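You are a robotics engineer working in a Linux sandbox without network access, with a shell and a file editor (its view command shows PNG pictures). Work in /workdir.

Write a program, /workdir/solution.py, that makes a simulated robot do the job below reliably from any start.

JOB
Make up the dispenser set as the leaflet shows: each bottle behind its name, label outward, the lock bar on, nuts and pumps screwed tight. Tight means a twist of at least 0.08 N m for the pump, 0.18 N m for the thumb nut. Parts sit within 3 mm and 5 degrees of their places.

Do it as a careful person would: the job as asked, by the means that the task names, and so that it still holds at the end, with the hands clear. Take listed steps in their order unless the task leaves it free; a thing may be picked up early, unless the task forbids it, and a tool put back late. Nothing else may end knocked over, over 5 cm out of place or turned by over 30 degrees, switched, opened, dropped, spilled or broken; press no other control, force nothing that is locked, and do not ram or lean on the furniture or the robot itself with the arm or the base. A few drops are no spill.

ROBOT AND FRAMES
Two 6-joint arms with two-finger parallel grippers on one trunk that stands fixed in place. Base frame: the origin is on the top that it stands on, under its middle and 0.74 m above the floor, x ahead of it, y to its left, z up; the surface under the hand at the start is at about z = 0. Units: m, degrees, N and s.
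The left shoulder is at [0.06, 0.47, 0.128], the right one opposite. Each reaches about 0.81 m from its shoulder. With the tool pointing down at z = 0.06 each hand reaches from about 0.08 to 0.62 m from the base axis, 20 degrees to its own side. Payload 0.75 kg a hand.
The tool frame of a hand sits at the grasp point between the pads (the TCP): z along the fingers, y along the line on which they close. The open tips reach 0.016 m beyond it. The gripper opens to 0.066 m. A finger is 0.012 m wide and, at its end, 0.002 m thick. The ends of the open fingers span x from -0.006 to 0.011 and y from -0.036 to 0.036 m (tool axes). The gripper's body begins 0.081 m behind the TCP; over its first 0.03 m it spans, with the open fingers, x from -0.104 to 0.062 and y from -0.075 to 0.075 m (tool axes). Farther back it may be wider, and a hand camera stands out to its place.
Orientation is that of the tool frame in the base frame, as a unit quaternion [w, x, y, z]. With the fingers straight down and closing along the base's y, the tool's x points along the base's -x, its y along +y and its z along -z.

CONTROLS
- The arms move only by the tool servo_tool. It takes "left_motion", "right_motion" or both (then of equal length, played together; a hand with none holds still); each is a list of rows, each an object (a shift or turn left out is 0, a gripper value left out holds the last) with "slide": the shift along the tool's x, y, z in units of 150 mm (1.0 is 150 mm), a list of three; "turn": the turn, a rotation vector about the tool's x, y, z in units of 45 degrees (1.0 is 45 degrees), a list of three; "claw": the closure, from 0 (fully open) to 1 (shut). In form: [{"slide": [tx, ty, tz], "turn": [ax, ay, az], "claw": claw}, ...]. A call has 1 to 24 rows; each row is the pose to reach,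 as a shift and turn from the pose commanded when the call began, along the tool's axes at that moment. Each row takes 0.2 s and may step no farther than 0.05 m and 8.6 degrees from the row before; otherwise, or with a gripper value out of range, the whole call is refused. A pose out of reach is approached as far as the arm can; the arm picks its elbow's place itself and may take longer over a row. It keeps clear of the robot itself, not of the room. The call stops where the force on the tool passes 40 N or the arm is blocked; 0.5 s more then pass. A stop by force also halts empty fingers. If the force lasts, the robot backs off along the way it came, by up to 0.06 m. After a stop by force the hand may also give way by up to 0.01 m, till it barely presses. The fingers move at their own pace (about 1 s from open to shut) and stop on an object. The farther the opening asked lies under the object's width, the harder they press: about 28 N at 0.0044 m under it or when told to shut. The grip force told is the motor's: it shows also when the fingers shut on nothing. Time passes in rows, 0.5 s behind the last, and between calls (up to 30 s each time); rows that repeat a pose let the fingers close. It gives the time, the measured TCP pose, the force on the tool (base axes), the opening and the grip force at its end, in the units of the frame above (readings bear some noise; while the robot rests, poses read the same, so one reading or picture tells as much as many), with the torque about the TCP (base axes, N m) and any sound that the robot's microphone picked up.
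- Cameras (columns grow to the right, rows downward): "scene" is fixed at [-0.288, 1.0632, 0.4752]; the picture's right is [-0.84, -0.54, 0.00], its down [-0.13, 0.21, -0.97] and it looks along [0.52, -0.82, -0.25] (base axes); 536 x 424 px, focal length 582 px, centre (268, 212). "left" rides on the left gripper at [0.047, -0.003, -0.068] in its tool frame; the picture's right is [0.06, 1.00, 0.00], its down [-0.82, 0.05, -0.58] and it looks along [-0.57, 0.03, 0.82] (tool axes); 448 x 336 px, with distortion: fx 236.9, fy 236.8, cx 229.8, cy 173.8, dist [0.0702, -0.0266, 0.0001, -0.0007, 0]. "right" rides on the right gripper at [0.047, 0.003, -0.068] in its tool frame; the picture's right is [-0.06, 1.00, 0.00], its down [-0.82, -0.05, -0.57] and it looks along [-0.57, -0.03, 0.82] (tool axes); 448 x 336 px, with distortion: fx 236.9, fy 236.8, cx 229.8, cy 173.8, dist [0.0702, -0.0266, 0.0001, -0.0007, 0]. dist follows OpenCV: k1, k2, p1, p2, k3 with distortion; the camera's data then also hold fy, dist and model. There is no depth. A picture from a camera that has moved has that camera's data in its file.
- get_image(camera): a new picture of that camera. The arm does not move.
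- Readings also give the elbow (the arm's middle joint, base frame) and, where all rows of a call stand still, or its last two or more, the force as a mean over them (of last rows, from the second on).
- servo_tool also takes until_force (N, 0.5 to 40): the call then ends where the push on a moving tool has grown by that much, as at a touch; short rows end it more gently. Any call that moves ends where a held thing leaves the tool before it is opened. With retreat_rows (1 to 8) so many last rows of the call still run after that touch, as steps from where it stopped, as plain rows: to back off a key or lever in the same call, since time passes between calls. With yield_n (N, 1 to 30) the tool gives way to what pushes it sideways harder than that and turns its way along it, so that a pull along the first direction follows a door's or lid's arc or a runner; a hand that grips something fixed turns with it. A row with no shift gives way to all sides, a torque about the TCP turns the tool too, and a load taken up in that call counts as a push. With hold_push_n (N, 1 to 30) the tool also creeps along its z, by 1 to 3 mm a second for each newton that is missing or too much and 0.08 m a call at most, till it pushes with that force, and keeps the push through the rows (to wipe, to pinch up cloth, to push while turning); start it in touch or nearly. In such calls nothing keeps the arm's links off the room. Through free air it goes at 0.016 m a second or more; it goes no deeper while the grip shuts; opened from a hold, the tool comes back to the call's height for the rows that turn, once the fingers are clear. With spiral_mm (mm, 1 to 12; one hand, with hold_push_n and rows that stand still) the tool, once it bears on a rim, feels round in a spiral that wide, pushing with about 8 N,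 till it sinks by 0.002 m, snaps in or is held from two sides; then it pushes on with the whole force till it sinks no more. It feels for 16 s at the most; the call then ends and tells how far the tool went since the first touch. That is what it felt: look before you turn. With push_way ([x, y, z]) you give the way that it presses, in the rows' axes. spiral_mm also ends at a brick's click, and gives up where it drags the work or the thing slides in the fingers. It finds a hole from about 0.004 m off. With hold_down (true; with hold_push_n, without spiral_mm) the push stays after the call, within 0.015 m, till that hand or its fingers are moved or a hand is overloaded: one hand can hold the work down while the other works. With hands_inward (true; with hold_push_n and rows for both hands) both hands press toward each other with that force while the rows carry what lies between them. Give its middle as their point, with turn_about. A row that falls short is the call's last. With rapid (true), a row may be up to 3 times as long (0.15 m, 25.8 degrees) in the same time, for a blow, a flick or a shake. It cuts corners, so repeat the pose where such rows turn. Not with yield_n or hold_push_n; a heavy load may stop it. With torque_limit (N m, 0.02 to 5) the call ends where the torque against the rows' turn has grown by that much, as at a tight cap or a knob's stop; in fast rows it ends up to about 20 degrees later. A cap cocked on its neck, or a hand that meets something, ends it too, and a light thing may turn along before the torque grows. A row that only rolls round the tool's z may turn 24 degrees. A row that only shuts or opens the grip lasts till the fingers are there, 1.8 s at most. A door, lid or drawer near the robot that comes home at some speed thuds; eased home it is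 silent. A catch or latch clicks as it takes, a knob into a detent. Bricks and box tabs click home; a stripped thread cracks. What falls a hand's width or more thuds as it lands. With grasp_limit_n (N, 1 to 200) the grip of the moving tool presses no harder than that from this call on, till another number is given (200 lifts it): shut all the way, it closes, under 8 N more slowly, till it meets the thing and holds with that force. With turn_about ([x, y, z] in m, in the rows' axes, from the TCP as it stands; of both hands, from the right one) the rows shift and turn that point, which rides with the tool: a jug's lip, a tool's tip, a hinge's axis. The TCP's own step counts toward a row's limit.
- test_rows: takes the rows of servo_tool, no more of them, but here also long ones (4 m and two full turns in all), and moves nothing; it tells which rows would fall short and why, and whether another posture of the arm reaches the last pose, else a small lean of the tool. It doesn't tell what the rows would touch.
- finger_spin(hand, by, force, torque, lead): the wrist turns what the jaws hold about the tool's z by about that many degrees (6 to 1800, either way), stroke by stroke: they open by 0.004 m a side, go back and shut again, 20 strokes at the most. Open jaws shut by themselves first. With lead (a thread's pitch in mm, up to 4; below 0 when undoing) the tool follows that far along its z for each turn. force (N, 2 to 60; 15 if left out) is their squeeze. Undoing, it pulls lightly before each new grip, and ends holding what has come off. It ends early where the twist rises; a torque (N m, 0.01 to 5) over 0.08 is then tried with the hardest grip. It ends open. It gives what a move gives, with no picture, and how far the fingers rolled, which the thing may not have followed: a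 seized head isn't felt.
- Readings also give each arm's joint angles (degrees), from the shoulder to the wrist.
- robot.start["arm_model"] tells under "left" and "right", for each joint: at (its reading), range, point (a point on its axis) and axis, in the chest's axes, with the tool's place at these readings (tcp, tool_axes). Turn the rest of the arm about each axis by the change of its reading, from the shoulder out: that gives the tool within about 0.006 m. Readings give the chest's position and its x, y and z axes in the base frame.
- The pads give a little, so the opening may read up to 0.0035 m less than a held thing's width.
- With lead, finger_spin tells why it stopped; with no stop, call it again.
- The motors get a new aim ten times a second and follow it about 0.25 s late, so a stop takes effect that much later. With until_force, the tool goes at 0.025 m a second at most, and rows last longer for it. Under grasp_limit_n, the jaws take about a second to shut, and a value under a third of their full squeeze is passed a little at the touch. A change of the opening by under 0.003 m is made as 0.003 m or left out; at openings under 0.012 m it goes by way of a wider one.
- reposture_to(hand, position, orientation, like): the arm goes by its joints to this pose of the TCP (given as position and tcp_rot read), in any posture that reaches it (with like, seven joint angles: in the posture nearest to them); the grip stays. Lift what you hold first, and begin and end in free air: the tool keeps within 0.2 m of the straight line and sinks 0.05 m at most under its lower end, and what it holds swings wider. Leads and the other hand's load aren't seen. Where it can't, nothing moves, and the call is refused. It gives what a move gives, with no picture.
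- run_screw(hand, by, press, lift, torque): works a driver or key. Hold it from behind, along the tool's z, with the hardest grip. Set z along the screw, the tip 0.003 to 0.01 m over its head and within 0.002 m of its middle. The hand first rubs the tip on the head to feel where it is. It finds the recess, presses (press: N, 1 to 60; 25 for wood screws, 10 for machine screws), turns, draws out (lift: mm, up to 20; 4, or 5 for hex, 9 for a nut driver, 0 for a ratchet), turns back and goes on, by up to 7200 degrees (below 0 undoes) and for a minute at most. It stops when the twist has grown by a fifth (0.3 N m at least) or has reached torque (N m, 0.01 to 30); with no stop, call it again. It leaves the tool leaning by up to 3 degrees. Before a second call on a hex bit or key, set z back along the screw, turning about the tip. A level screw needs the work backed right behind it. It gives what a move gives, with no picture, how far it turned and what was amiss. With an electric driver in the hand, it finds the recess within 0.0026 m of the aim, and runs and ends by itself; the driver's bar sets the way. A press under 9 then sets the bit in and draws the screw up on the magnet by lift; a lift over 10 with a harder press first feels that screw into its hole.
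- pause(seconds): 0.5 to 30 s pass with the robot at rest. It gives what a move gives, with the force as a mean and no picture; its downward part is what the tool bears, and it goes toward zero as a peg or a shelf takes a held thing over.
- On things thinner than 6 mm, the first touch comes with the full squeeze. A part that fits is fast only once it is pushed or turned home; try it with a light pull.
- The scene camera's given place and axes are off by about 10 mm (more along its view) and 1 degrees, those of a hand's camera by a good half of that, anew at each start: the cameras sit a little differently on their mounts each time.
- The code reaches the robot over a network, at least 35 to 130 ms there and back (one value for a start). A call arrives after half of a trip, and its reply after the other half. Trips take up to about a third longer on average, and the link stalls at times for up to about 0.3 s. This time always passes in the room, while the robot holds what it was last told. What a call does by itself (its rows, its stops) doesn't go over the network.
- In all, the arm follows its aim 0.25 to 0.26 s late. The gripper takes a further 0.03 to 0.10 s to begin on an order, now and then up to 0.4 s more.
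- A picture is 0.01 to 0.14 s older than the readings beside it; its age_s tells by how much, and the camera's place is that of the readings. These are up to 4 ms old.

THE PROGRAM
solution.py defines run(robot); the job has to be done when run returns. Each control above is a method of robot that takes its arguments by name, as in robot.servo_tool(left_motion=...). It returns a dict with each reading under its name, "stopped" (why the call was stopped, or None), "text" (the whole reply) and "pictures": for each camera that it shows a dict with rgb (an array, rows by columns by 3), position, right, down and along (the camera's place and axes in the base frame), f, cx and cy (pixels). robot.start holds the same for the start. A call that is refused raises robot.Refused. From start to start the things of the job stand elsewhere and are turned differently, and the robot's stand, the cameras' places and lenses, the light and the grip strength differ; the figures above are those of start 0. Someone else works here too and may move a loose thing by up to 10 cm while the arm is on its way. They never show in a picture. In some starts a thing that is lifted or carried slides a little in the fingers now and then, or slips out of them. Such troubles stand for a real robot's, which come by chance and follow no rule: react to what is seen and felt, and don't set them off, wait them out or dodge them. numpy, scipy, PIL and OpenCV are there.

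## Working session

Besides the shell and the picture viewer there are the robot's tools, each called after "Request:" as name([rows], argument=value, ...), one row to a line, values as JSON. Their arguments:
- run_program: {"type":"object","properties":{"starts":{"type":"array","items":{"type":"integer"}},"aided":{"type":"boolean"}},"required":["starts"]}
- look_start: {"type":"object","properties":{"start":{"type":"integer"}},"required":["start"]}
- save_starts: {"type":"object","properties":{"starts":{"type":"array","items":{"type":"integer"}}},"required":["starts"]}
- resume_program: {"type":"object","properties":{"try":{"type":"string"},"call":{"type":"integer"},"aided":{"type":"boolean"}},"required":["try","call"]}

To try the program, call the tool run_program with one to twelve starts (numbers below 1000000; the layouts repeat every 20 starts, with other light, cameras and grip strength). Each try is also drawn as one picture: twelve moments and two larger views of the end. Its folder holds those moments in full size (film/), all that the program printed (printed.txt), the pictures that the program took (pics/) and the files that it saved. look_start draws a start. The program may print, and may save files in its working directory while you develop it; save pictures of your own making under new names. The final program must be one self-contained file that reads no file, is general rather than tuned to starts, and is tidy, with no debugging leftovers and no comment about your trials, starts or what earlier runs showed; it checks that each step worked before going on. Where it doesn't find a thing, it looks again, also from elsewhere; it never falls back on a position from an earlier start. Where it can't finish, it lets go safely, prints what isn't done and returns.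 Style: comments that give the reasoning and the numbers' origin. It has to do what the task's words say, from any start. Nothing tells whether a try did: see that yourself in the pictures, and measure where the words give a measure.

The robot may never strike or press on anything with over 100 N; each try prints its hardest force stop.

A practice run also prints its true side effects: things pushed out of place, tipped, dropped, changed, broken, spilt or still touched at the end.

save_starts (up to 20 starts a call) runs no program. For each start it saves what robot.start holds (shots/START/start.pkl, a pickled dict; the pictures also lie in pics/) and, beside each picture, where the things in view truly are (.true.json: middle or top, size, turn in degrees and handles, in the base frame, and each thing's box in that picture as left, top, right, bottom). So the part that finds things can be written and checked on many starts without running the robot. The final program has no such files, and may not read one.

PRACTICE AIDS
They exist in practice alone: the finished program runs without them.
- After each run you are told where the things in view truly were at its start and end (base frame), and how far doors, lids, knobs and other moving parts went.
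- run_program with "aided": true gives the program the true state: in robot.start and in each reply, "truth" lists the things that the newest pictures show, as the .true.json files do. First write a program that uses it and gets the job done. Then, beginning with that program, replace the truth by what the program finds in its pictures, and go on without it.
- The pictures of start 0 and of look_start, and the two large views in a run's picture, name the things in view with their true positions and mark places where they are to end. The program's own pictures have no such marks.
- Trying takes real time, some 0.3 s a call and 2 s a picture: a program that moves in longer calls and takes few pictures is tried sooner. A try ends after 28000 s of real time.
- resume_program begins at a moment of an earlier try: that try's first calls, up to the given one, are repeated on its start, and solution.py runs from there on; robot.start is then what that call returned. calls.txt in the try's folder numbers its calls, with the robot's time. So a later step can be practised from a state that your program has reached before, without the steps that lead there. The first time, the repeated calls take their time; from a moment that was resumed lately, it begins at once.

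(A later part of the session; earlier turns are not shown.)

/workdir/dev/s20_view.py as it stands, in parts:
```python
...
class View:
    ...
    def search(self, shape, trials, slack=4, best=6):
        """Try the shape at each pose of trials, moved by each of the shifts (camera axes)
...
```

```bash
cd /workdir && sed -n 752,806p runs/078_start100/dev.txt | cut -c1-250; echo; sed -n 778,860p runs/078_start255/dev.txt | cut -c1-200 | grep -v "CALL rep"; python3 - <<'E'
import cv2,numpy as np,glob,re
fs=sorted(f for f in glob.glob('/workdir/runs/078_start100/v*.jpg') if 572<=int(re.search(r'v(\d+)\.jpg',f)[1])<=584)[:6]
fs+=sorted(f for f in glob.glob('/workdir/runs/078_start255/v*.jpg') if 602<=int(re.search(r'v(\d+)\.jpg',f)[1])<=614)[:6]
print(fs)
ims=[cv2.resize(cv2.imread(f),None,fx=.55,fy=.55,interpolation=cv2.INTER_AREA) for f in fs]
while len(ims)%3: ims.append(ims[0]*0)
cv2.imwrite('/workdir/tmp/m.png',np.vstack([np.hstack(ims[i:i+3]) for i in range(0,len(ims),3)]))
E
```

```text
569 INJECTED DROP pump [474.3 -326.3 185.0] yaw -90.4 tilt 0.7
570 CALL reposture_to {'hand': 'right', 'position': [0.46755447861952504, -0.3354854363684512, 0.21478074743961767], 'orientation': [-0.005334015235086586, -0.0021450193911944676, 0.9991169925439221, -0.04161949523086021], 'like': [20.21205052984347,
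571 r go [476.4 -326.3 208.4] hd -1 lean 1 off [-2.6 0.1 -1.8] [-0.1 0.3 0.1] F [5.0 1.2 1.1] lag [0.1 -1.3 -0.3 0.0 -0.1 -0.0] mv [0.1 -2.2 -13.7 -0.0 16.2 0.0] injected
571 TROUBLE {'text': 'the right arm was stopped: injected'}
572 l go [330.4 318.1 261.4] hd -0 lean 0 off [-1.6 0.7 -5.3] [0.1 0.1 0.0] F [-4.1 2.9 -3.1] lag [0.0 -0.1 -1.5 0.1 0.7 0.1] mv [0.1 -0.1 -3.6 -0.0 3.8 0.1] 
573 CALL reposture_to {'hand': 'right', 'position': [0.4669337598896892, -0.3353952465736299, 0.21556582587784182], 'orientation': [-0.005339356933000713, -0.0021453207187288616, 0.9991173465044028, -0.041610296568961605], 'like': [20.25078406425455,
575 l go [185.3 117.9 286.8] hd -70 lean 15 off [-0.2 1.7 -8.0] [1.1 0.2 0.2] F [-2.2 5.0 -3.7] lag [0.1 -0.3 -1.4 0.2 0.0 -0.5] mv [41.4 3.2 -6.8 -0.6 -10.6 -29.0] 
576    l OK  stand r0.73 m0.73 n552 c0.00 s2 [229.3 -1.6 2.5] yaw 10.3 tilt 0.3
577 l go [330.0 320.0 240.0] hd -0 lean 0 off [-4.0 0.4 -4.2] [0.3 0.5 0.1] F [-1.6 0.7 -0.5] lag [-0.4 -0.3 -0.7 0.1 0.3 -0.0] mv [-41.1 -4.3 11.5 0.1 6.7 29.3] 
578 r go [392.9 -354.1 205.6] hd 19 lean 12 off [-0.1 0.5 -3.1] [-0.0 0.4 0.1] F [3.6 1.3 1.3] lag [0.1 -1.1 -0.0 -0.1 0.0 0.1] mv [0.2 -24.8 33.0 -0.3 -20.9 -20.0] 
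579    examine pump [163.2 -13.6 121.0] yaw 10.1 tilt 0.1 r0.00/v0.0
580 r go [419.7 -260.0 205.6] hd -51 lean 12 off [0.0 -2.3 2.3] [0.2 -0.2 -0.4] F [2.6 1.0 3.1] lag [0.4 -0.4 0.1 -0.0 -0.2 0.2] mv [16.2 18.4 -23.3 -11.6 15.5 87.3] 
581    examine pump [379.9 -423.6 17.7] yaw 143.5 tilt 86.1 r0.56/v0.6/t1.0,9
582 r go [366.8 -377.2 173.4] hd -56 lean 12 off [0.5 4.1 -2.0] [-0.1 0.3 0.3] F [4.8 3.6 1.3] lag [-0.6 -1.8 0.6 -0.1 -0.2 -0.7] mv [-10.9 -17.2 28.1 -0.3 -11.6 -4.4] 
583    examine pump [163.2 -13.6 121.0] yaw 10.1 tilt 0.1 r0.00/v0.0 r0.00/v0.0
584 r go [383.7 -308.1 205.6] hd 27 lean 12 off [-1.3 -1.8 -0.8] [-0.0 0.2 -0.1] F [0.2 0.0 1.6] lag [0.3 -0.0 -0.1 -0.1 -0.2 0.1] mv [1.8 -0.1 -6.4 11.9 -3.9 -82.8] 
585    examine pump [163.2 -13.6 121.0] yaw 10.1 tilt 0.1 r0.00/v0.0
586 r go [375.3 -430.5 205.6] hd 7 lean 12 off [-1.6 0.1 -3.6] [-0.1 0.8 0.2] F [1.7 -0.2 2.0] lag [0.1 -0.4 -0.1 -0.1 -0.2 0.2] mv [-19.2 -7.9 8.4 -0.1 -0.0 0.1] 
587    examine pump [163.2 -13.6 121.0] yaw 10.1 tilt 0.1 r0.00/v0.0
588 r go [292.2 -355.0 205.6] hd 85 lean 12 off [-0.4 -2.0 -2.5] [-0.1 0.4 0.5] F [1.1 1.1 3.8] lag [0.5 -0.2 0.0 0.0 -0.2 0.5] mv [10.3 -7.1 6.0 11.1 8.2 -69.1] 
589    examine pump [163.2 -13.6 121.0] yaw 10.1 tilt 0.1 r0.00/v0.0
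590 r go [227.4 -464.9 205.6] hd 32 lean 12 off [-1.4 1.1 -3.4] [-0.2 0.1 0.5] F [2.6 0.7 3.0] lag [-0.6 -0.4 -0.4 0.3 0.3 -0.4] mv [-24.2 -22.2 14.0 -3.9 3.0 30.0] 
591    examine pump [163.2 -13.6 121.0] yaw 10.1 tilt 0.1 r0.00/v0.0
592 r go [396.5 -167.1 205.6] hd 42 lean 12 off [-1.1 -4.0 -7.6] [-1.0 0.9 -0.3] F [-2.0 -1.5 1.3] lag [0.3 -0.3 -0.5 0.1 -0.3 -0.0] mv [48.1 54.8 -48.8 -7.3 -7.4 38.9] 
593    examine pump [163.2 -13.6 121.0] yaw 10.1 tilt 0.1 r0.00/v0.0
594 r go [252.6 -181.0 205.6] hd 56 lean 12 off [0.1 -2.3 -6.8] [-1.0 0.6 -0.1] F [0.6 1.1 1.8] lag [0.2 -0.3 -0.3 0.0 -0.1 0.2] mv [14.3 -19.9 23.9 0.1 -4.2 -0.2] 
595    examine pump [163.2 -13.6 121.0] yaw 10.1 tilt 0.1 r0.00/v0.0
596 REFUSED servo_tool row 21 steps farther than a row can; nothing moved
596 TROUBLE {'text': 'the robot refused a move: row 21 steps farther than a row can; nothing moved'}
597 CALL reposture_to {'hand': 'right', 'position': [0.25569080156589175, -0.19478445077920853, 0.1957507815719175], 'orientation': [0.08039329671022173, -0.4862986163781126, 0.8700863784030088, -0.0005173686610626573], 'like': [57.10670949051598, -8
598 r go [330.0 -320.0 240.0] hd -0 lean 0 off [-4.8 -0.8 -3.7] [-0.3 0.5 0.3] F [-5.4 -2.1 -3.3] lag [-0.4 0.1 -1.6 0.0 0.3 0.3] mv [-26.8 -0.9 -7.3 0.1 19.4 29.2] 
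599 l go [185.4 118.1 286.8] hd -70 lean 15 off [0.0 -0.4 -6.4] [1.1 0.2 0.2] F [-2.0 5.1 -3.4] lag [-0.0 -0.4 -0.7 0.2 -0.2 -0.7] mv [41.3 4.1 -11.8 -0.5 -6.7 -29.0] 
600    l OK  stand r0.74 m0.74 n573 c0.00 s0 [228.5 -2.4 0.7] yaw 10.1 tilt 0.2
601 l go [330.0 320.0 240.0] hd -0 lean 0 off [-3.7 0.7 -2.8] [0.2 0.6 -0.2] F [-2.1 0.9 -0.6] lag [-0.3 -0.2 -0.4 0.0 -0.0 0.3] mv [-41.3 -4.2 11.8 0.3 6.9 28.6] 
602 r go [144.3 -96.8 205.6] hd 77 lean 12 off [0.7 -3.4 -7.8] [-1.4 0.2 -0.3] F [0.0 -1.7 1.4] lag [0.1 -0.1 -0.4 0.2 -0.3 -0.2] mv [47.8 7.2 0.1 -0.2 -18.5 -28.9] 
603    examine pump [4.7 -39.5 30.6] yaw 130.5 tilt 63.0 r0.44/v1.0/t1.0,9
604 r go [78.6 -24.3 212.1] hd 7 lean 12 off [0.5 -0.3 -9.4] [-1.3 0.3 -0.1] F [1.2 -7.3 -3.1] lag [0.3 -0.5 -0.8 -0.5 0.1 0.5] mv [15.6 19.8 -26.9 -11.5 18.0 85.2] 
605    examine pump [4.7 -39.5 30.6] yaw 130.5 tilt 63.0 r0.00/v0.0/t0.0,0
606 r go [185.8 -182.0 205.6] hd 122 lean 12 off [-2.4 -2.2 -8.2] [-1.4 0.5 0.5] F [1.5 3.5 1.5] lag [-0.3 -0.2 -0.5 0.3 -0.1 -0.3] mv [-32.7 -28.8 36.8 22.1 -12.2 -149.8] 
607    examine pump [14.2 43.1 39.2] yaw 159.3 tilt 47.8 r0.46/v0.8/t0.7,9
608 r go [330.0 -320.0 240.0] hd -0 lean 0 off [-1.9 1.1 -5.8] [-0.7 1.1 0.0] F [-4.1 -3.0 -3.0] lag [-0.5 -0.3 -0.8 0.0 -0.1 -0.0] mv [-30.6 2.8 -10.5 -10.8 13.0 94.0] 
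609 l go [121.5 193.3 205.6] hd -77 lean 12 off [0.3 2.7 -4.2] [0.8 0.3 0.2] F [0.4 0.1 3.0] lag [0.3 0.2 -0.2 -0.1 -0.3 0.1] mv [48.0 -12.0 18.6 -0.1 -18.3 -29.0] 
610    examine pump [117.1 -52.8 165.6] yaw 110.9 tilt 46.2 r0.57/v0.7/t1.0,5
611 l go [330.0 320.0 259.5] hd -0 lean 0 off [-2.6 0.4 -8.2] [0.8 1.2 -0.2] F [-4.9 2.5 -3.8] lag [-0.4 -0.0 -1.6 0.2 0.2 0.3] mv [-48.0 12.7 -22.0 -0.1 21.8 29.0] 
612 r go [72.2 -55.6 289.7] hd 18 lean 12 off [0.7 0.4 -10.4] [-1.4 -0.0 -0.5] F [1.7 -7.2 -5.0] lag [0.2 -0.3 -1.4 -0.2 0.3 -0.1] mv [64.3 19.7 -31.9 -11.7 9.2 44.9] 
613    examine pump [137.5 -20.1 19.0] yaw -96.9 tilt 90.0 r0.00/v0.0/t0.0,0 r0.00/v0.0/t0.0,0
614 r go [252.6 -181.0 205.6] hd 56 lean 12 off [-0.3 -0.7 -7.5] [-1.2 0.8 -0.1] F [0.1 1.9 2.5] lag [-0.0 -0.5 0.1 0.0 -0.3 -0.1] mv [-37.4 -19.8 39.5 11.6 -28.6 -74.1] 
615    examine pump [163.1 -13.6 121.0] yaw 10.1 tilt 0.1 r0.00/v0.0
616 r go [330.0 -320.0 240.0] hd -0 lean 0 off [-1.9 -1.8 -3.2] [0.1 0.3 0.2] F [-5.1 -2.0 -3.1] lag [0.2 -0.1 -1.3 -0.1 0.5 0.8] mv [-27.6 -1.0 -7.0 0.3 18.9 28.4] 
617 l go [252.7 181.0 205.6] hd -56 lean 12 off [0.5 2.1 -7.4] [0.9 0.5 0.3] F [-0.2 -1.4 3.2] lag [0.2 -0.2 -0.3 0.1 0.1 -0.1] mv [26.8 -0.4 11.2 -0.1 -23.2 -28.9] 
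618    examine pump [163.1 -13.6 121.0] yaw 10.1 tilt 0.1 r0.00/v0.0
619 l go [330.0 320.0 240.0] hd -0 lean 0 off [-4.0 3.5 -3.8] [0.4 0.5 -0.2] F [-4.3 1.7 -3.0] lag [0.1 0.4 -1.7 0.2 0.2 0.8] mv [-27.2 -0.8 -6.9 0.1 19.4 28.3] 
621 REFUSED servo_tool row 16 steps farther than a row can; nothing moved
621 TROUBLE {'text': 'the robot refused a move: row 16 steps farther than a row can; nothing moved'}
622 l go [185.3 118.2 286.8] hd -70 lean 15 off [1.8 0.2 -8.0] [1.3 0.3 -0.0] F [-1.7 4.6 -3.8] lag [0.3 -0.4 -0.9 0.0 -0.2 -0.1] mv [41.3 4.4 -11.8 -0.1 -7.0 -28.9] 

601 TROUBLE {'text': 'the right arm was stopped: injected'}
602 l go [326.0 320.2 272.2] hd -0 lean 1 off [-1.4 1.4 -4.9] [0.3 0.3 0.3] F [-4.7 2.7 -3.3] lag [0.1 0.3 -1.8 0.1 0.6 0.1] mv [-0.0 0.3 -6.9 -0.1 7.1 0.4] 
605 r go [330.0 -320.0 240.0] hd -0 lean 0 off [3.0 2.6 0.5] [-0.2 0.4 0.1] F [4.8 2.4 2.8] lag [-0.2 -1.6 0.8 0.1 -0.5 0.4] mv [-36.6 -48.9 67.4 0.8 -15.9 62.9] 
606 l go [176.2 120.6 286.8] hd -72 lean 15 off [0.5 2.7 -6.2] [1.1 0.2 -0.0] F [-1.5 4.8 -4.2] lag [0.3 0.1 -1.4 0.0 -0.2 -0.2] mv [42.6 2.1 -3.9 -0.6 -13.5 -29.1] 
607    l OK  stand r0.68 m0.68 n520 c0.00 s3 [218.2 -2.5 2.5] yaw -170.6 tilt 0.6
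608 l go [243.4 86.5 205.6] hd -64 lean 12 off [-3.5 -0.3 -5.1] [0.6 0.3 -0.3] F [0.0 -1.3 1.9] lag [-0.4 -0.1 -0.3 0.0 0.1 -0.2] mv [-6.6 11.7 1.0 -0.0 -11.0 0.2] 
609    examine pump [310.2 -8.8 32.3] yaw -42.5 tilt 70.0 r0.00/v0.0/t1.0,1
610 l go [330.0 320.0 240.0] hd -0 lean 0 off [-0.5 0.3 -5.2] [0.5 0.9 -0.1] F [4.5 -2.6 1.3] lag [-0.1 -1.0 -0.1 0.1 0.0 0.5] mv [-36.0 -14.1 9.2 0.0 17.2 28.7] 
611 r go [195.3 1.2 205.6] hd 6 lean 12 off [-1.0 -2.8 -5.1] [-1.1 0.4 0.1] F [-0.1 -4.9 -1.0] lag [0.0 -0.6 -0.7 -0.1 -0.3 0.6] mv [49.1 33.0 -36.0 -10.8 0.1 42.6] 
612    examine pump [310.2 -8.8 32.3] yaw -42.5 tilt 70.0 r0.00/v0.0/t0.0,0
613 r go [330.0 -320.0 240.0] hd -0 lean 0 off [-0.5 1.3 -5.0] [-0.4 0.5 0.0] F [4.4 4.1 3.0] lag [-0.4 -0.9 -0.3 0.2 0.2 -0.6] mv [-48.9 -33.7 37.9 10.7 -1.1 -42.6] 
614 l go [252.7 181.0 205.6] hd -56 lean 12 off [0.2 0.4 -5.4] [0.6 0.5 0.2] F [0.4 -0.1 3.1] lag [0.1 -0.2 -0.0 0.0 0.1 -0.2] mv [27.3 -0.2 7.5 0.0 -19.6 -28.7] 
615    examine pump [279.7 9.6 121.2] yaw -170.5 tilt 0.7 r0.00/v0.0
616 l go [330.0 320.0 240.0] hd -0 lean 0 off [-3.2 0.9 -2.0] [0.1 0.2 -0.1] F [-5.0 1.7 -2.7] lag [-0.2 0.0 -1.3 0.1 0.3 0.4] mv [-27.2 -0.8 -7.1 0.2 19.3 28.7] 
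617 r go [252.7 -181.0 205.6] hd 56 lean 12 off [0.1 -1.7 -3.7] [-0.9 0.5 -0.4] F [0.9 0.3 2.1] lag [0.1 -0.1 0.2 0.1 -0.6 -0.3] mv [27.1 -0.4 7.3 -0.3 -18.7 -28.6] 
618    examine pump [279.7 9.6 121.2] yaw -170.5 tilt 0.7 r0.00/v0.0
619 r go [330.0 -320.0 240.0] hd -0 lean 0 off [-2.8 -0.1 -3.2] [-0.1 0.4 0.0] F [-4.8 -3.1 -4.0] lag [-0.3 -0.2 -1.3 0.0 0.3 0.2] mv [-27.2 -0.5 -6.7 0.6 18.6 28.3] 
620 l go [121.5 193.3 205.6] hd -77 lean 12 off [0.1 3.4 -4.1] [0.7 0.1 0.3] F [0.0 0.1 2.7] lag [0.1 0.4 -0.4 0.1 -0.1 -0.2] mv [48.3 -12.0 18.6 -0.2 -18.2 -28.8] 
621    examine pump [113.0 -42.7 167.4] yaw 72.0 tilt 49.8 r0.45/v0.8/t1.0,9
622 l go [330.0 320.0 240.0] hd -0 lean 0 off [-2.5 -0.4 -6.1] [0.6 1.1 -0.3] F [-4.6 2.4 -3.5] lag [-0.4 -0.1 -1.1 0.1 -0.0 0.3] mv [-48.1 12.9 -18.8 0.1 18.4 28.7] 
623 r go [185.8 -182.0 205.6] hd 122 lean 12 off [0.7 -1.7 -5.7] [-0.9 0.5 -0.1] F [0.4 0.7 2.3] lag [0.3 -0.2 -0.2 0.1 -0.1 -0.2] mv [30.5 -2.3 10.0 10.5 -13.0 -93.4] 
624    examine pump [282.0 10.6 121.0] yaw -170.5 tilt 0.2 r0.00/v0.0
625 r go [330.0 -320.0 240.0] hd -0 lean 0 off [-0.6 0.6 -6.8] [-0.6 1.3 0.2] F [-5.0 -3.2 -3.6] lag [-0.2 -0.5 -0.8 -0.2 -0.0 0.5] mv [-30.5 3.2 -10.4 -10.5 13.3 93.1] 
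626 l go [396.6 167.1 205.6] hd -42 lean 12 off [-2.0 1.4 -8.2] [0.7 0.7 0.3] F [-0.3 1.7 1.2] lag [-0.1 -0.1 -0.7 0.1 0.2 -0.4] mv [12.8 19.6 -16.0 -0.1 -15.8 -28.6] 
627    examine pump [282.0 10.6 121.0] yaw -170.5 tilt 0.2 r0.00/v0.0
628 l go [330.0 320.0 240.0] hd -0 lean 0 off [-1.7 -2.1 -7.7] [0.5 0.9 -0.3] F [5.1 -2.4 2.4] lag [-0.6 -1.0 -0.5 0.1 0.5 0.2] mv [-12.6 -19.4 16.3 0.1 15.2 28.8] 
629 r go [396.6 -167.1 205.6] hd 42 lean 12 off [-1.5 -2.4 -8.2] [-0.6 0.8 -0.6] F [0.4 -0.5 2.8] lag [0.1 -0.1 -0.8 -0.0 0.2 -0.4] mv [12.8 19.0 -15.7 -0.2 -15.8 -28.3] 
630    examine pump [282.0 10.6 121.0] yaw -170.5 tilt 0.2 r0.00/v0.0
631 r go [330.0 -320.0 240.0] hd -0 lean 0 off [0.1 0.6 -7.4] [-0.6 0.9 0.2] F [3.9 3.4 2.6] lag [-0.2 -1.1 -0.3 0.2 0.4 0.4] mv [-12.8 -19.3 16.2 0.2 15.1 28.2] 
632 l go [234.4 324.6 205.6] hd -40 lean 12 off [-0.7 1.0 -6.3] [0.5 0.9 0.6] F [2.4 -1.3 1.9] lag [0.2 -0.4 -0.4 -0.1 0.1 -0.4] mv [10.1 -23.6 26.6 0.1 -15.0 -28.8] 
633    examine pump [282.0 10.6 121.0] yaw -170.5 tilt 0.2 r0.00/v0.0
634 r go [292.3 -355.0 205.6] hd 85 lean 12 off [-1.6 0.1 -5.9] [-0.6 0.7 0.5] F [1.6 1.4 2.1] lag [-0.4 -0.1 -0.3 0.3 0.2 -0.2] mv [-10.8 -13.2 19.3 10.8 -11.1 -97.3] 
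635    examine pump [281.4 12.5 123.9] yaw -170.4 tilt 3.8 r0.40/v0.4
636 l go [108.3 349.2 205.6] hd -68 lean 12 off [-2.0 1.4 -2.9] [0.1 0.1 -0.2] F [1.6 -1.0 3.2] lag [-0.7 0.1 -0.3 0.1 0.0 -0.6] mv [29.2 -21.8 9.5 -0.2 11.4 0.2] 
637    examine pump [211.0 268.9 35.7] yaw -31.3 tilt 48.8 r0.43/v0.6/t0.2,9
638 REFUSED servo_tool row 15 steps farther than a row can; nothing moved
638 TROUBLE {'text': 'the robot refused a move: row 15 steps farther than a row can; nothing moved'}
639 l go [176.4 120.6 286.8] hd -72 lean 15 off [-1.9 0.9 -8.0] [1.1 0.5 -0.1] F [-2.3 4.3 -3.6] lag [-0.1 0.1 -1.4 0.0 0.0 -0.4] mv [2.6 47.2 -45.8 0.2 -3.3 -0.6] 
640    l OK  stand r0.68 m0.69 n520 c0.00 s0 [217.7 -0.9 0.9] yaw -170.6 tilt 0.3
641 l go [168.2 329.6 205.6] hd -52 lean 12 off [-2.5 0.0 -1.8] [0.4 0.4 -0.2] F [0.6 -2.7 2.5] lag [-0.7 -0.4 0.1 0.0 -0.4 -0.5] mv [-19.0 -36.5 41.5 0.1 -2.8 0.0] 
642    examine pump [275.6 7.4 118.5] yaw -175.8 tilt 6.9 r0.30/v0.2
643 l go [138.9 236.2 205.6] hd 18 lean 12 off [-0.4 1.4 -3.3] [0.8 0.1 0.1] F [-0.2 -1.0 2.5] lag [-0.0 0.1 -0.0 -0.0 -0.2 0.3] mv [28.0 23.5 -14.6 -11.8 5.4 99.1] 
644    examine pump [275.6 7.4 118.5] yaw -175.8 tilt 6.9 r0.00/v0.0
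645 l go [234.4 324.6 205.6] hd -40 lean 12 off [-1.7 1.0 -4.4] [0.8 0.8 0.0] F [1.9 -2.8 2.3] lag [-0.2 -0.3 -0.1 0.2 -0.3 -0.2] mv [-41.0 -12.6 9.3 11.8 -10.4 -99.5] 
646    examine pump [275.6 7.4 118.5] yaw -175.8 tilt 6.9 r0.00/v0.0
647 l go [108.3 349.2 205.6] hd -68 lean 12 off [-1.1 3.0 -2.2] [0.2 0.2 -0.4] F [1.3 -1.1 2.0] lag [0.4 0.2 -0.2 -0.2 -0.4 0.7] mv [27.7 -21.7 9.5 0.4 11.4 -1.0] 
648    examine pump [277.8 4.0 116.7] yaw -171.6 tilt 8.2 r0.44/v0.8
649 l go [252.7 181.0 205.6] hd -56 lean 12 off [-3.0 1.4 -9.3] [1.1 0.7 -0.5] F [-1.2 0.9 -0.2] lag [-0.3 -0.1 -0.7 -0.0 0.2 0.3] mv [-11.4 45.2 -28.0 -0.2 -16.1 0.2] 
650    examine pump [276.9 1.8 119.7] yaw -171.6 tilt 7.1 r0.00/v0.0
651 l go [121.5 193.3 205.6] hd -77 lean 12 off [1.5 0.8 -7.0] [1.3 0.3 0.1] F [0.5 -1.5 3.2] lag [0.4 -0.5 -0.1 -0.0 -0.0 0.3] mv [20.5 -11.7 10.5 0.1 1.2 -0.1] 
652    examine pump [113.0 -38.4 169.7] yaw 177.5 tilt 74.8 r0.40/v0.5/t0.4,9
653 l go [216.5 437.4 205.6] hd -12 lean 12 off [-3.3 1.0 -2.1] [-0.0 0.2 -0.2] F [2.2 0.4 3.2] lag [0.3 0.3 -0.2 -0.2 -0.3 0.5] mv [-65.9 -27.0 15.4 0.2 10.5 -0.4] 
654    examine pump [113.0 -38.4 169.7] yaw 177.5 tilt 74.8 r0.00/v0.0/t0.0,0
655 l go [56.5 437.7 205.6] hd -12 lean 12 off [-0.4 0.6 -2.1] [-0.2 0.3 -0.1] F [-0.9 1.6 2.4] lag [-1.0 0.0 -0.1 -0.1 0.2 -0.6] mv [141.2 -15.0 4.1 -8.3 31.3 138.2] 
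656    examine pump [195.8 465.0 18.9] yaw -163.9 tilt 89.2 r0.47/v1.0/t0.5,6
657 l go [383.7 308.1 205.6] hd -27 lean 12 off [-2.9 -0.2 -8.0] [0.6 1.1 -0.1] F [-0.8 1.7 0.8] lag [-0.3 -0.1 -0.4 0.1 -0.0 -0.2] mv [-126.0 56.3 -33.1 8.2 -42.6 -137.8] 
658    examine pump [195.8 465.0 18.9] yaw -163.9 tilt 89.2 r0.00/v0.0/t0.0,0
659 l go [396.6 167.1 205.6] hd -42 lean 12 off [-1.4 0.8 -8.7] [1.1 1.0 0.1] F [-1.9 2.3 0.0] lag [-0.1 -0.6 -0.1 0.2 -0.3 -0.3] mv [15.3 17.5 -21.5 -0.2 4.1 0.3] 
660    examine pump [195.8 465.0 18.9] yaw -163.9 tilt 89.2 r0.00/v0.0/t0.0,0
661 l go [375.3 430.6 205.6] hd -7 lean 12 off [-1.5 -1.0 -6.7] [0.2 1.5 -0.2] F [2.1 -0.7 2.8] lag [-0.2 -0.4 0.1 -0.0 -0.4 -0.0] mv [-34.8 -25.3 29.1 0.2 -3.8 -0.3] 
662    examine pump [195.8 465.0 18.9] yaw -163.9 tilt 89.2 r0.00/v0.0/t0.0,0
664 r go [252.7 -181.0 205.6] hd 56 lean 12 off [0.7 -2.0 -7.1] [-0.8 0.7 0.4] F [0.8 0.9 2.3] lag [0.5 -0.2 -0.3 -0.4 0.1 0.9] mv [37.6 12.5 -12.0 -10.6 -8.3 67.7] 
665    examine pump [195.8 465.0 18.9] yaw -163.9 tilt 89.2 r0.00/v0.0/t0.0,0
666 r go [185.8 -182.0 205.6] hd 122 lean 12 off [1.3 -2.1 -7.2] [-1.1 0.5 -0.3] F [0.8 1.9 1.8] lag [0.3 -0.3 -0.2 0.2 -0.0 -0.3] mv [3.5 -2.4 2.4 10.4 6.7 -63.7] 
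667    examine pump [195.8 465.0 18.9] yaw -163.9 tilt 89.2 r0.00/v0.0/t0.0,0
668 r go [396.6 -167.1 205.6] hd 42 lean 12 off [-1.4 -0.4 -7.1] [-0.8 0.7 0.5] F [0.4 0.8 3.6] lag [-0.1 -0.4 -0.1 0.1 -0.1 0.4] mv [-17.2 22.1 -26.5 -10.8 -2.3 64.1] 
669    examine pump [195.8 465.0 18.9] yaw -163.9 tilt 89.2 r0.00/v0.0/t0.0,0
670 r go [292.3 -355.0 205.6] hd 85 lean 12 off [-2.3 -0.9 -6.7] [-0.9 1.3 0.4] F [4.1 2.3 1.7] lag [-0.3 -0.3 -0.3 0.5 -0.3 -0.3] mv [-23.9 -32.3 35.5 10.8 4.6 -68.0] 
671    examine pump [281.2 12.2 123.5] yaw -170.5 tilt 1.6 r0.45/v0.4
672 REFUSED servo_tool row 14 steps farther than a row can; nothing moved
672 TROUBLE {'text': 'the robot refused a move: row 14 steps farther than a row can; nothing moved'}
673 l go [176.5 120.7 286.8] hd -72 lean 15 off [0.2 -0.6 -8.8] [1.5 0.3 0.1] F [-2.0 3.9 -4.2] lag [-0.0 -0.5 -0.8 0.2 -0.1 -0.6] mv [64.3 7.9 -22.7 -0.2 11.9 0.1] 
674    l OK  stand r0.69 m0.70 n524 c0.00 s0 [217.6 -1.1 0.9] yaw -170.6 tilt 0.3
675 l go [243.9 88.7 205.6] hd -64 lean 12 off [-1.2 -1.0 -6.9] [1.1 0.3 -0.4] F [-0.8 -0.7 2.9] lag [-0.3 -0.6 0.3 0.2 -0.3 0.1] mv [-7.2 11.8 0.8 0.0 -10.2 -0.4] 
676    examine pump [278.4 7.1 134.5] yaw -162.3 tilt 10.7 r0.68/v1.0
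677 l go [231.5 4.3 284.3] hd 0 lean 12 off [0.5 -0.6 -11.0] [1.7 0.5 -0.1] F [-3.0 11.6 -5.6] lag [0.1 -0.3 -1.4 -0.1 0.1 0.5] mv [9.9 28.6 -58.3 -12.3 38.5 69.2] 
678    examine pump [278.3 8.0 135.6] yaw -162.1 tilt 8.7 r0.63/v1.0 r0.70/v1.0
679 l go [292.6 49.4 285.6] hd -110 lean 12 off [1.1 -2.5 -14.6] [1.7 0.7 -0.0] F [3.8 -7.7 2.5] lag [-0.3 -1.6 -0.4 0.5 0.1 -0.4] mv [-17.1 -9.7 16.9 22.0 -10.8 -119.2] 
680    examine pump [277.6 6.8 133.4] yaw -172.5 tilt 9.2 r0.76/v1.0 r0.70/v1.0 r0.69/v1.0
680 hunted {'name': 'pump', 'at': '[277.6 6.8 133.4] yaw -172.5 tilt 9.2'}
680 measure {'off': [[5.2, 2.9, 12.4]], 'turn': [-7.2, 5.9, -1.6]}
['/workdir/runs/078_start100/v576.jpg', '/workdir/runs/078_start100/v579.jpg', '/workdir/runs/078_start100/v581.jpg', '/workdir/runs/078_start100/v583.jpg', '/workdir/runs/078_start255/v607.jpg', '/workdir/runs/078_start255/v609.jpg', '/workdir/runs/078_start255/v612.jpg']
```

View /workdir/tmp/m.png

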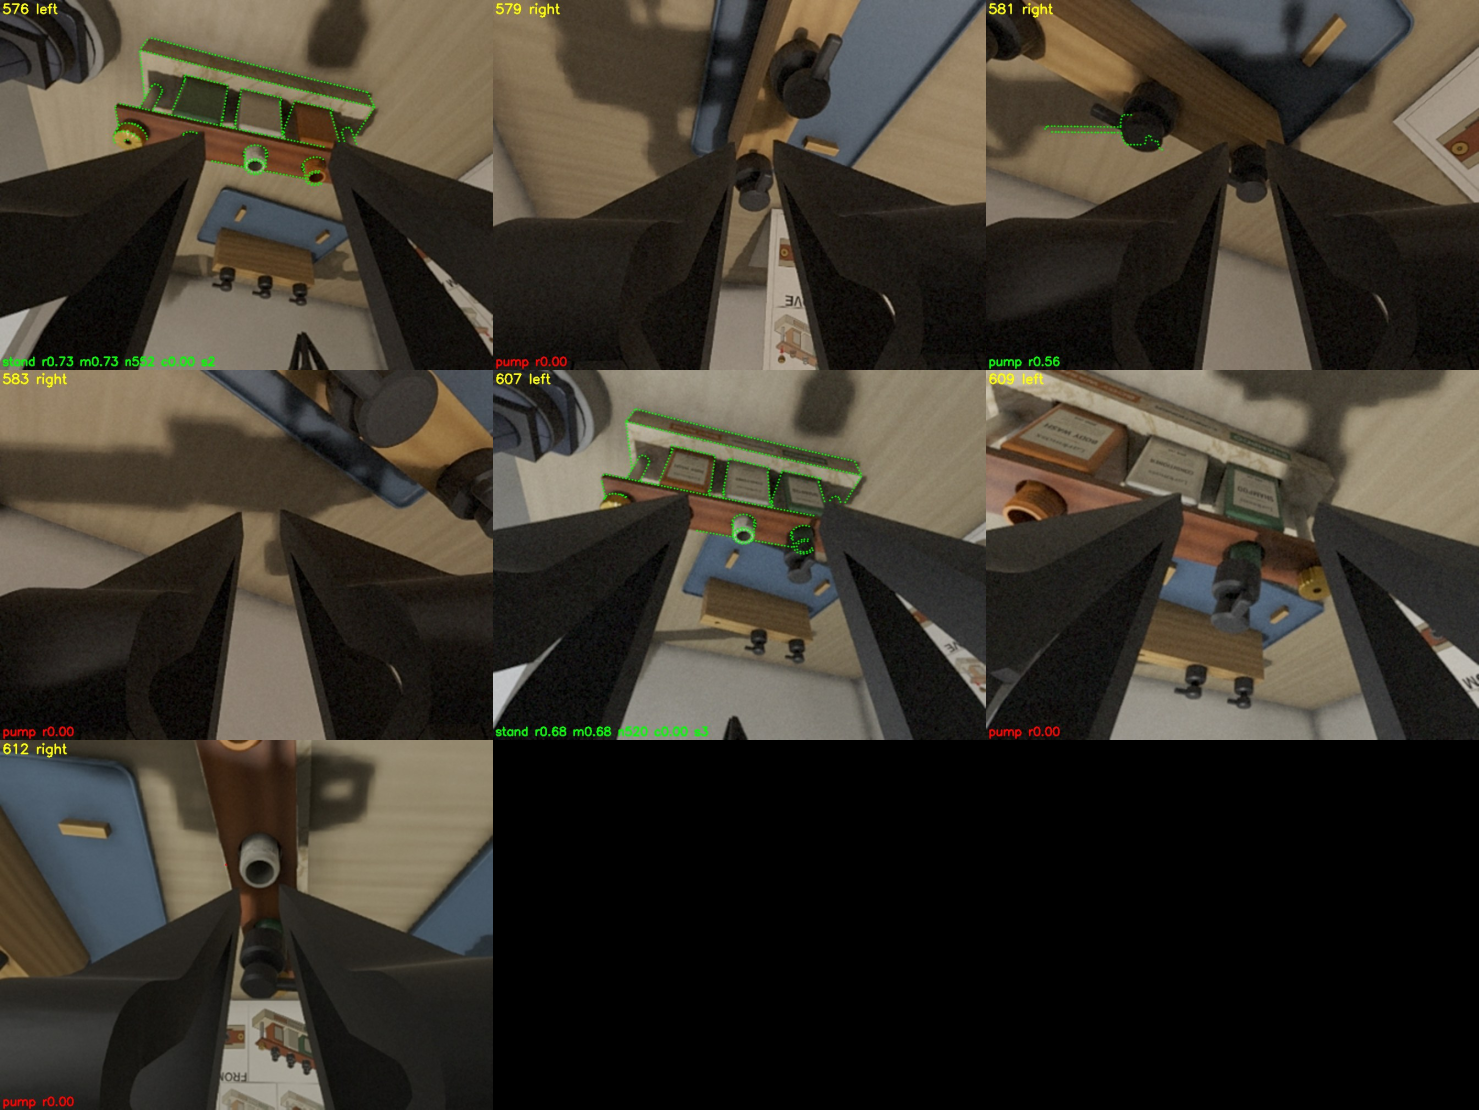

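```bash
cd /workdir; ls dev; cat dev/s82_search.py; cat build.py
```

```text
bundle.py
dbg.py
devlog.py
e1.py
e10.py
e11.py
e12.py
e13.py
e14.py
e15.py
e16.py
e17.py
e18.py
e19.py
e2.py
e20.py
e21.py
e22.py
e23.py
e24.py
e25.py
e26.py
e27.py
e28.py
e29.py
e3.py
e30.py
e31.py
e4.py
e5.py
e6.py
e7.py
e8.py
e9.py
geo.py
kin0.py
p2.py
p3.py
p4.py
p5.py
p6.py
probe_lib.py
s00_head.py
s10_shapes.py
s20_view.py
s30_parts.py
s40_belief.py
s50_arm.py
s60_scene.py
s70_moves.py
s80_stand.py
s82_search.py
s84_hands.py
s85_salvage.py
s86_bottles.py
s88_bar.py
s90_nuts.py
s95_job.py
t1.py
t2.py


# ---------------------------------------------------------------- finding parts

# Where to look first: the middle of the top, and the tray before each arm.
MIDDLE = np.array([0.37, 0.03, 0])
TRAYS = {"left": np.array([0.36, 0.31, 0]), "right": np.array([0.36, -0.24, 0])}
# The part of the top that the arms can work on, in patches that fit in a picture.
PATCHES = [np.array([x, y, 0]) for x in (0.14, 0.3, 0.46) for y in (-0.42, -0.27, -0.11, 0.11, 0.27, 0.42)]


class Searching(StandWork):
    """Finding parts on their trays, or wherever they have been moved to or have fallen."""

    def survey(self, arm, wanted, company):
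        """Look over the arm's tray, from one side after another, for the wanted part and
        those that stand near it. Tells whether the wanted one was seen."""
        place = wanted.middle if wanted.known else TRAYS[arm.side]
        missing = [thing for thing in company if thing.parent is None and not thing.touched]
        for count, (turn, distance, lean) in enumerate(((55, 0.3, 5), (95, 0.3, 5), (0, 0.27, 0),
                                                        (-45, 0.3, 10), (-90, 0.3, 20), (20, 0.4, 15))):
            heading = self.outward(arm, place) + arm.sign * turn * DEG
            view = self.look_at(arm, np.r_[place[:2], 0.05], heading, distance, lean * DEG)
            if view is not None:
                missing = [thing for thing in missing if not self.sight(view, thing, place, 0.2)]
            if not missing or wanted not in missing and count >= 3:
                return True
        return False

    def sight(self, view, thing, place, radius):
        """See the thing where it was. If that place is in view and empty, search the picture."""
        if thing.known and not view.in_view(carry(inverse(view.pose), thing.middle))[1]:
            return False
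        return (thing.known and self.track(view, thing, 0.45)
                or self.find(view, thing, USUAL[thing.kind], place, radius, 0.48))

    def peer(self, point, heading, distance, lean):
        """A picture of a point by whichever arm is nearer to the place to take it from."""
        T = vantage(point, heading, distance, lean)
        for arm in sorted(self.arms, key=lambda arm: arm.overreach(T)):
            view = self.look_at(arm, point, heading, distance, lean)
            if view is not None:
                return view
        return None

    def hunt(self, thing, last):
        """Find a part that may have fallen, looking first where it was last. One picture
        leaves it open how it lies, so a find has to be borne out from close by."""
        last = np.clip(last, (0.1, -0.45, 0), (0.5, 0.45, 0))
        patches = sorted(PATCHES, key=lambda patch: length(patch - last))
        thing.known, thing.touched = False, True
        for first, place in [(0, last), (70, last), *itertools.product((0, 70), patches)]:
            views, radius, distance = [], 0.15, 0.3
            for turn in (first, 65, -45, 10):
                arm = self.left if place[1] > self.stand.middle[1] else self.right
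                heading = self.outward(arm, place) + arm.sign * turn * DEG
                view = self.peer(place, heading, distance, 12 * DEG)
                if view is None:
                    break
                views.insert(0, view)
                agreeing = self.examine(thing, views, place, radius)
                thing.known = agreeing > 0
                if agreeing >= 2 and len(views) >= 3:
                    note("hunted", name=thing.name, at=thing.pose)  #DEV
                    return
                if not agreeing:
                    break
                place, radius, distance = thing.middle, 0.04, 0.14 + 0.6 * thing.kind.size
            thing.known = False
        raise Trouble(f"the {thing.name} was not found")

    def locate(self, arm, thing, company):
        """Find a part on this arm's tray, or else wherever it has got to."""
        if thing.touched:
            self.hunt(thing, thing.middle)
        elif not self.survey(arm, thing, company):
            self.hunt(thing, thing.middle if thing.known else TRAYS[arm.side])
"""python3 build.py [final] [extra.py] [RUN CALL]: joins dev/sNN_*.py into solution.py.
With RUN and CALL the job's state at that call is embedded; extra.py then defines resume(job)."""
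import glob,sys,re,os,io,pickle,base64,zlib
src=''.join(open(f).read() for f in sorted(glob.glob('/workdir/dev/s[0-9][0-9]_*.py')))
if 'final' in sys.argv:
    src=''.join(l for l in src.splitlines(True) if not l.rstrip().endswith('#DEV'))
else:
    src+=''.join(open(a).read() for a in sys.argv[1:] if a.endswith('.py'))
    rest=[a for a in sys.argv[1:] if not a.endswith('.py')]
    if rest:
        import replay
        d,n=os.path.abspath('runs/'+rest[0]),int(rest[1]); cache=f'{d}/state{n}.bin'
        if not os.path.exists(cache): open(cache,'wb').write(replay.state_at(d,n))
        src+='''
_STATE=%r
def run(robot):
    import io,base64,zlib
    class U(pickle.Unpickler):
        def persistent_load(s,n): return robot if n=='robot' else None if n=='none' else globals().get(n) or globals()['Job']
    job=U(io.BytesIO(zlib.decompress(base64.b64decode(_STATE)))).load(); _Dev.scene=job; _Dev.calls=%d
    job.__class__=[c for c in globals().values() if isinstance(c,type) and issubclass(c,Scene)][-1]
    for a in job.arms: a.take(robot.start)
    resume(job)
'''%(base64.b64encode(zlib.compress(open(cache,'rb').read())).decode(),n)
    src+=open('/workdir/dev/devlog.py').read()
compile(src,'solution.py','exec'); open('/workdir/solution.py','w').write(src); print(len(src.splitlines()),'lines')
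```

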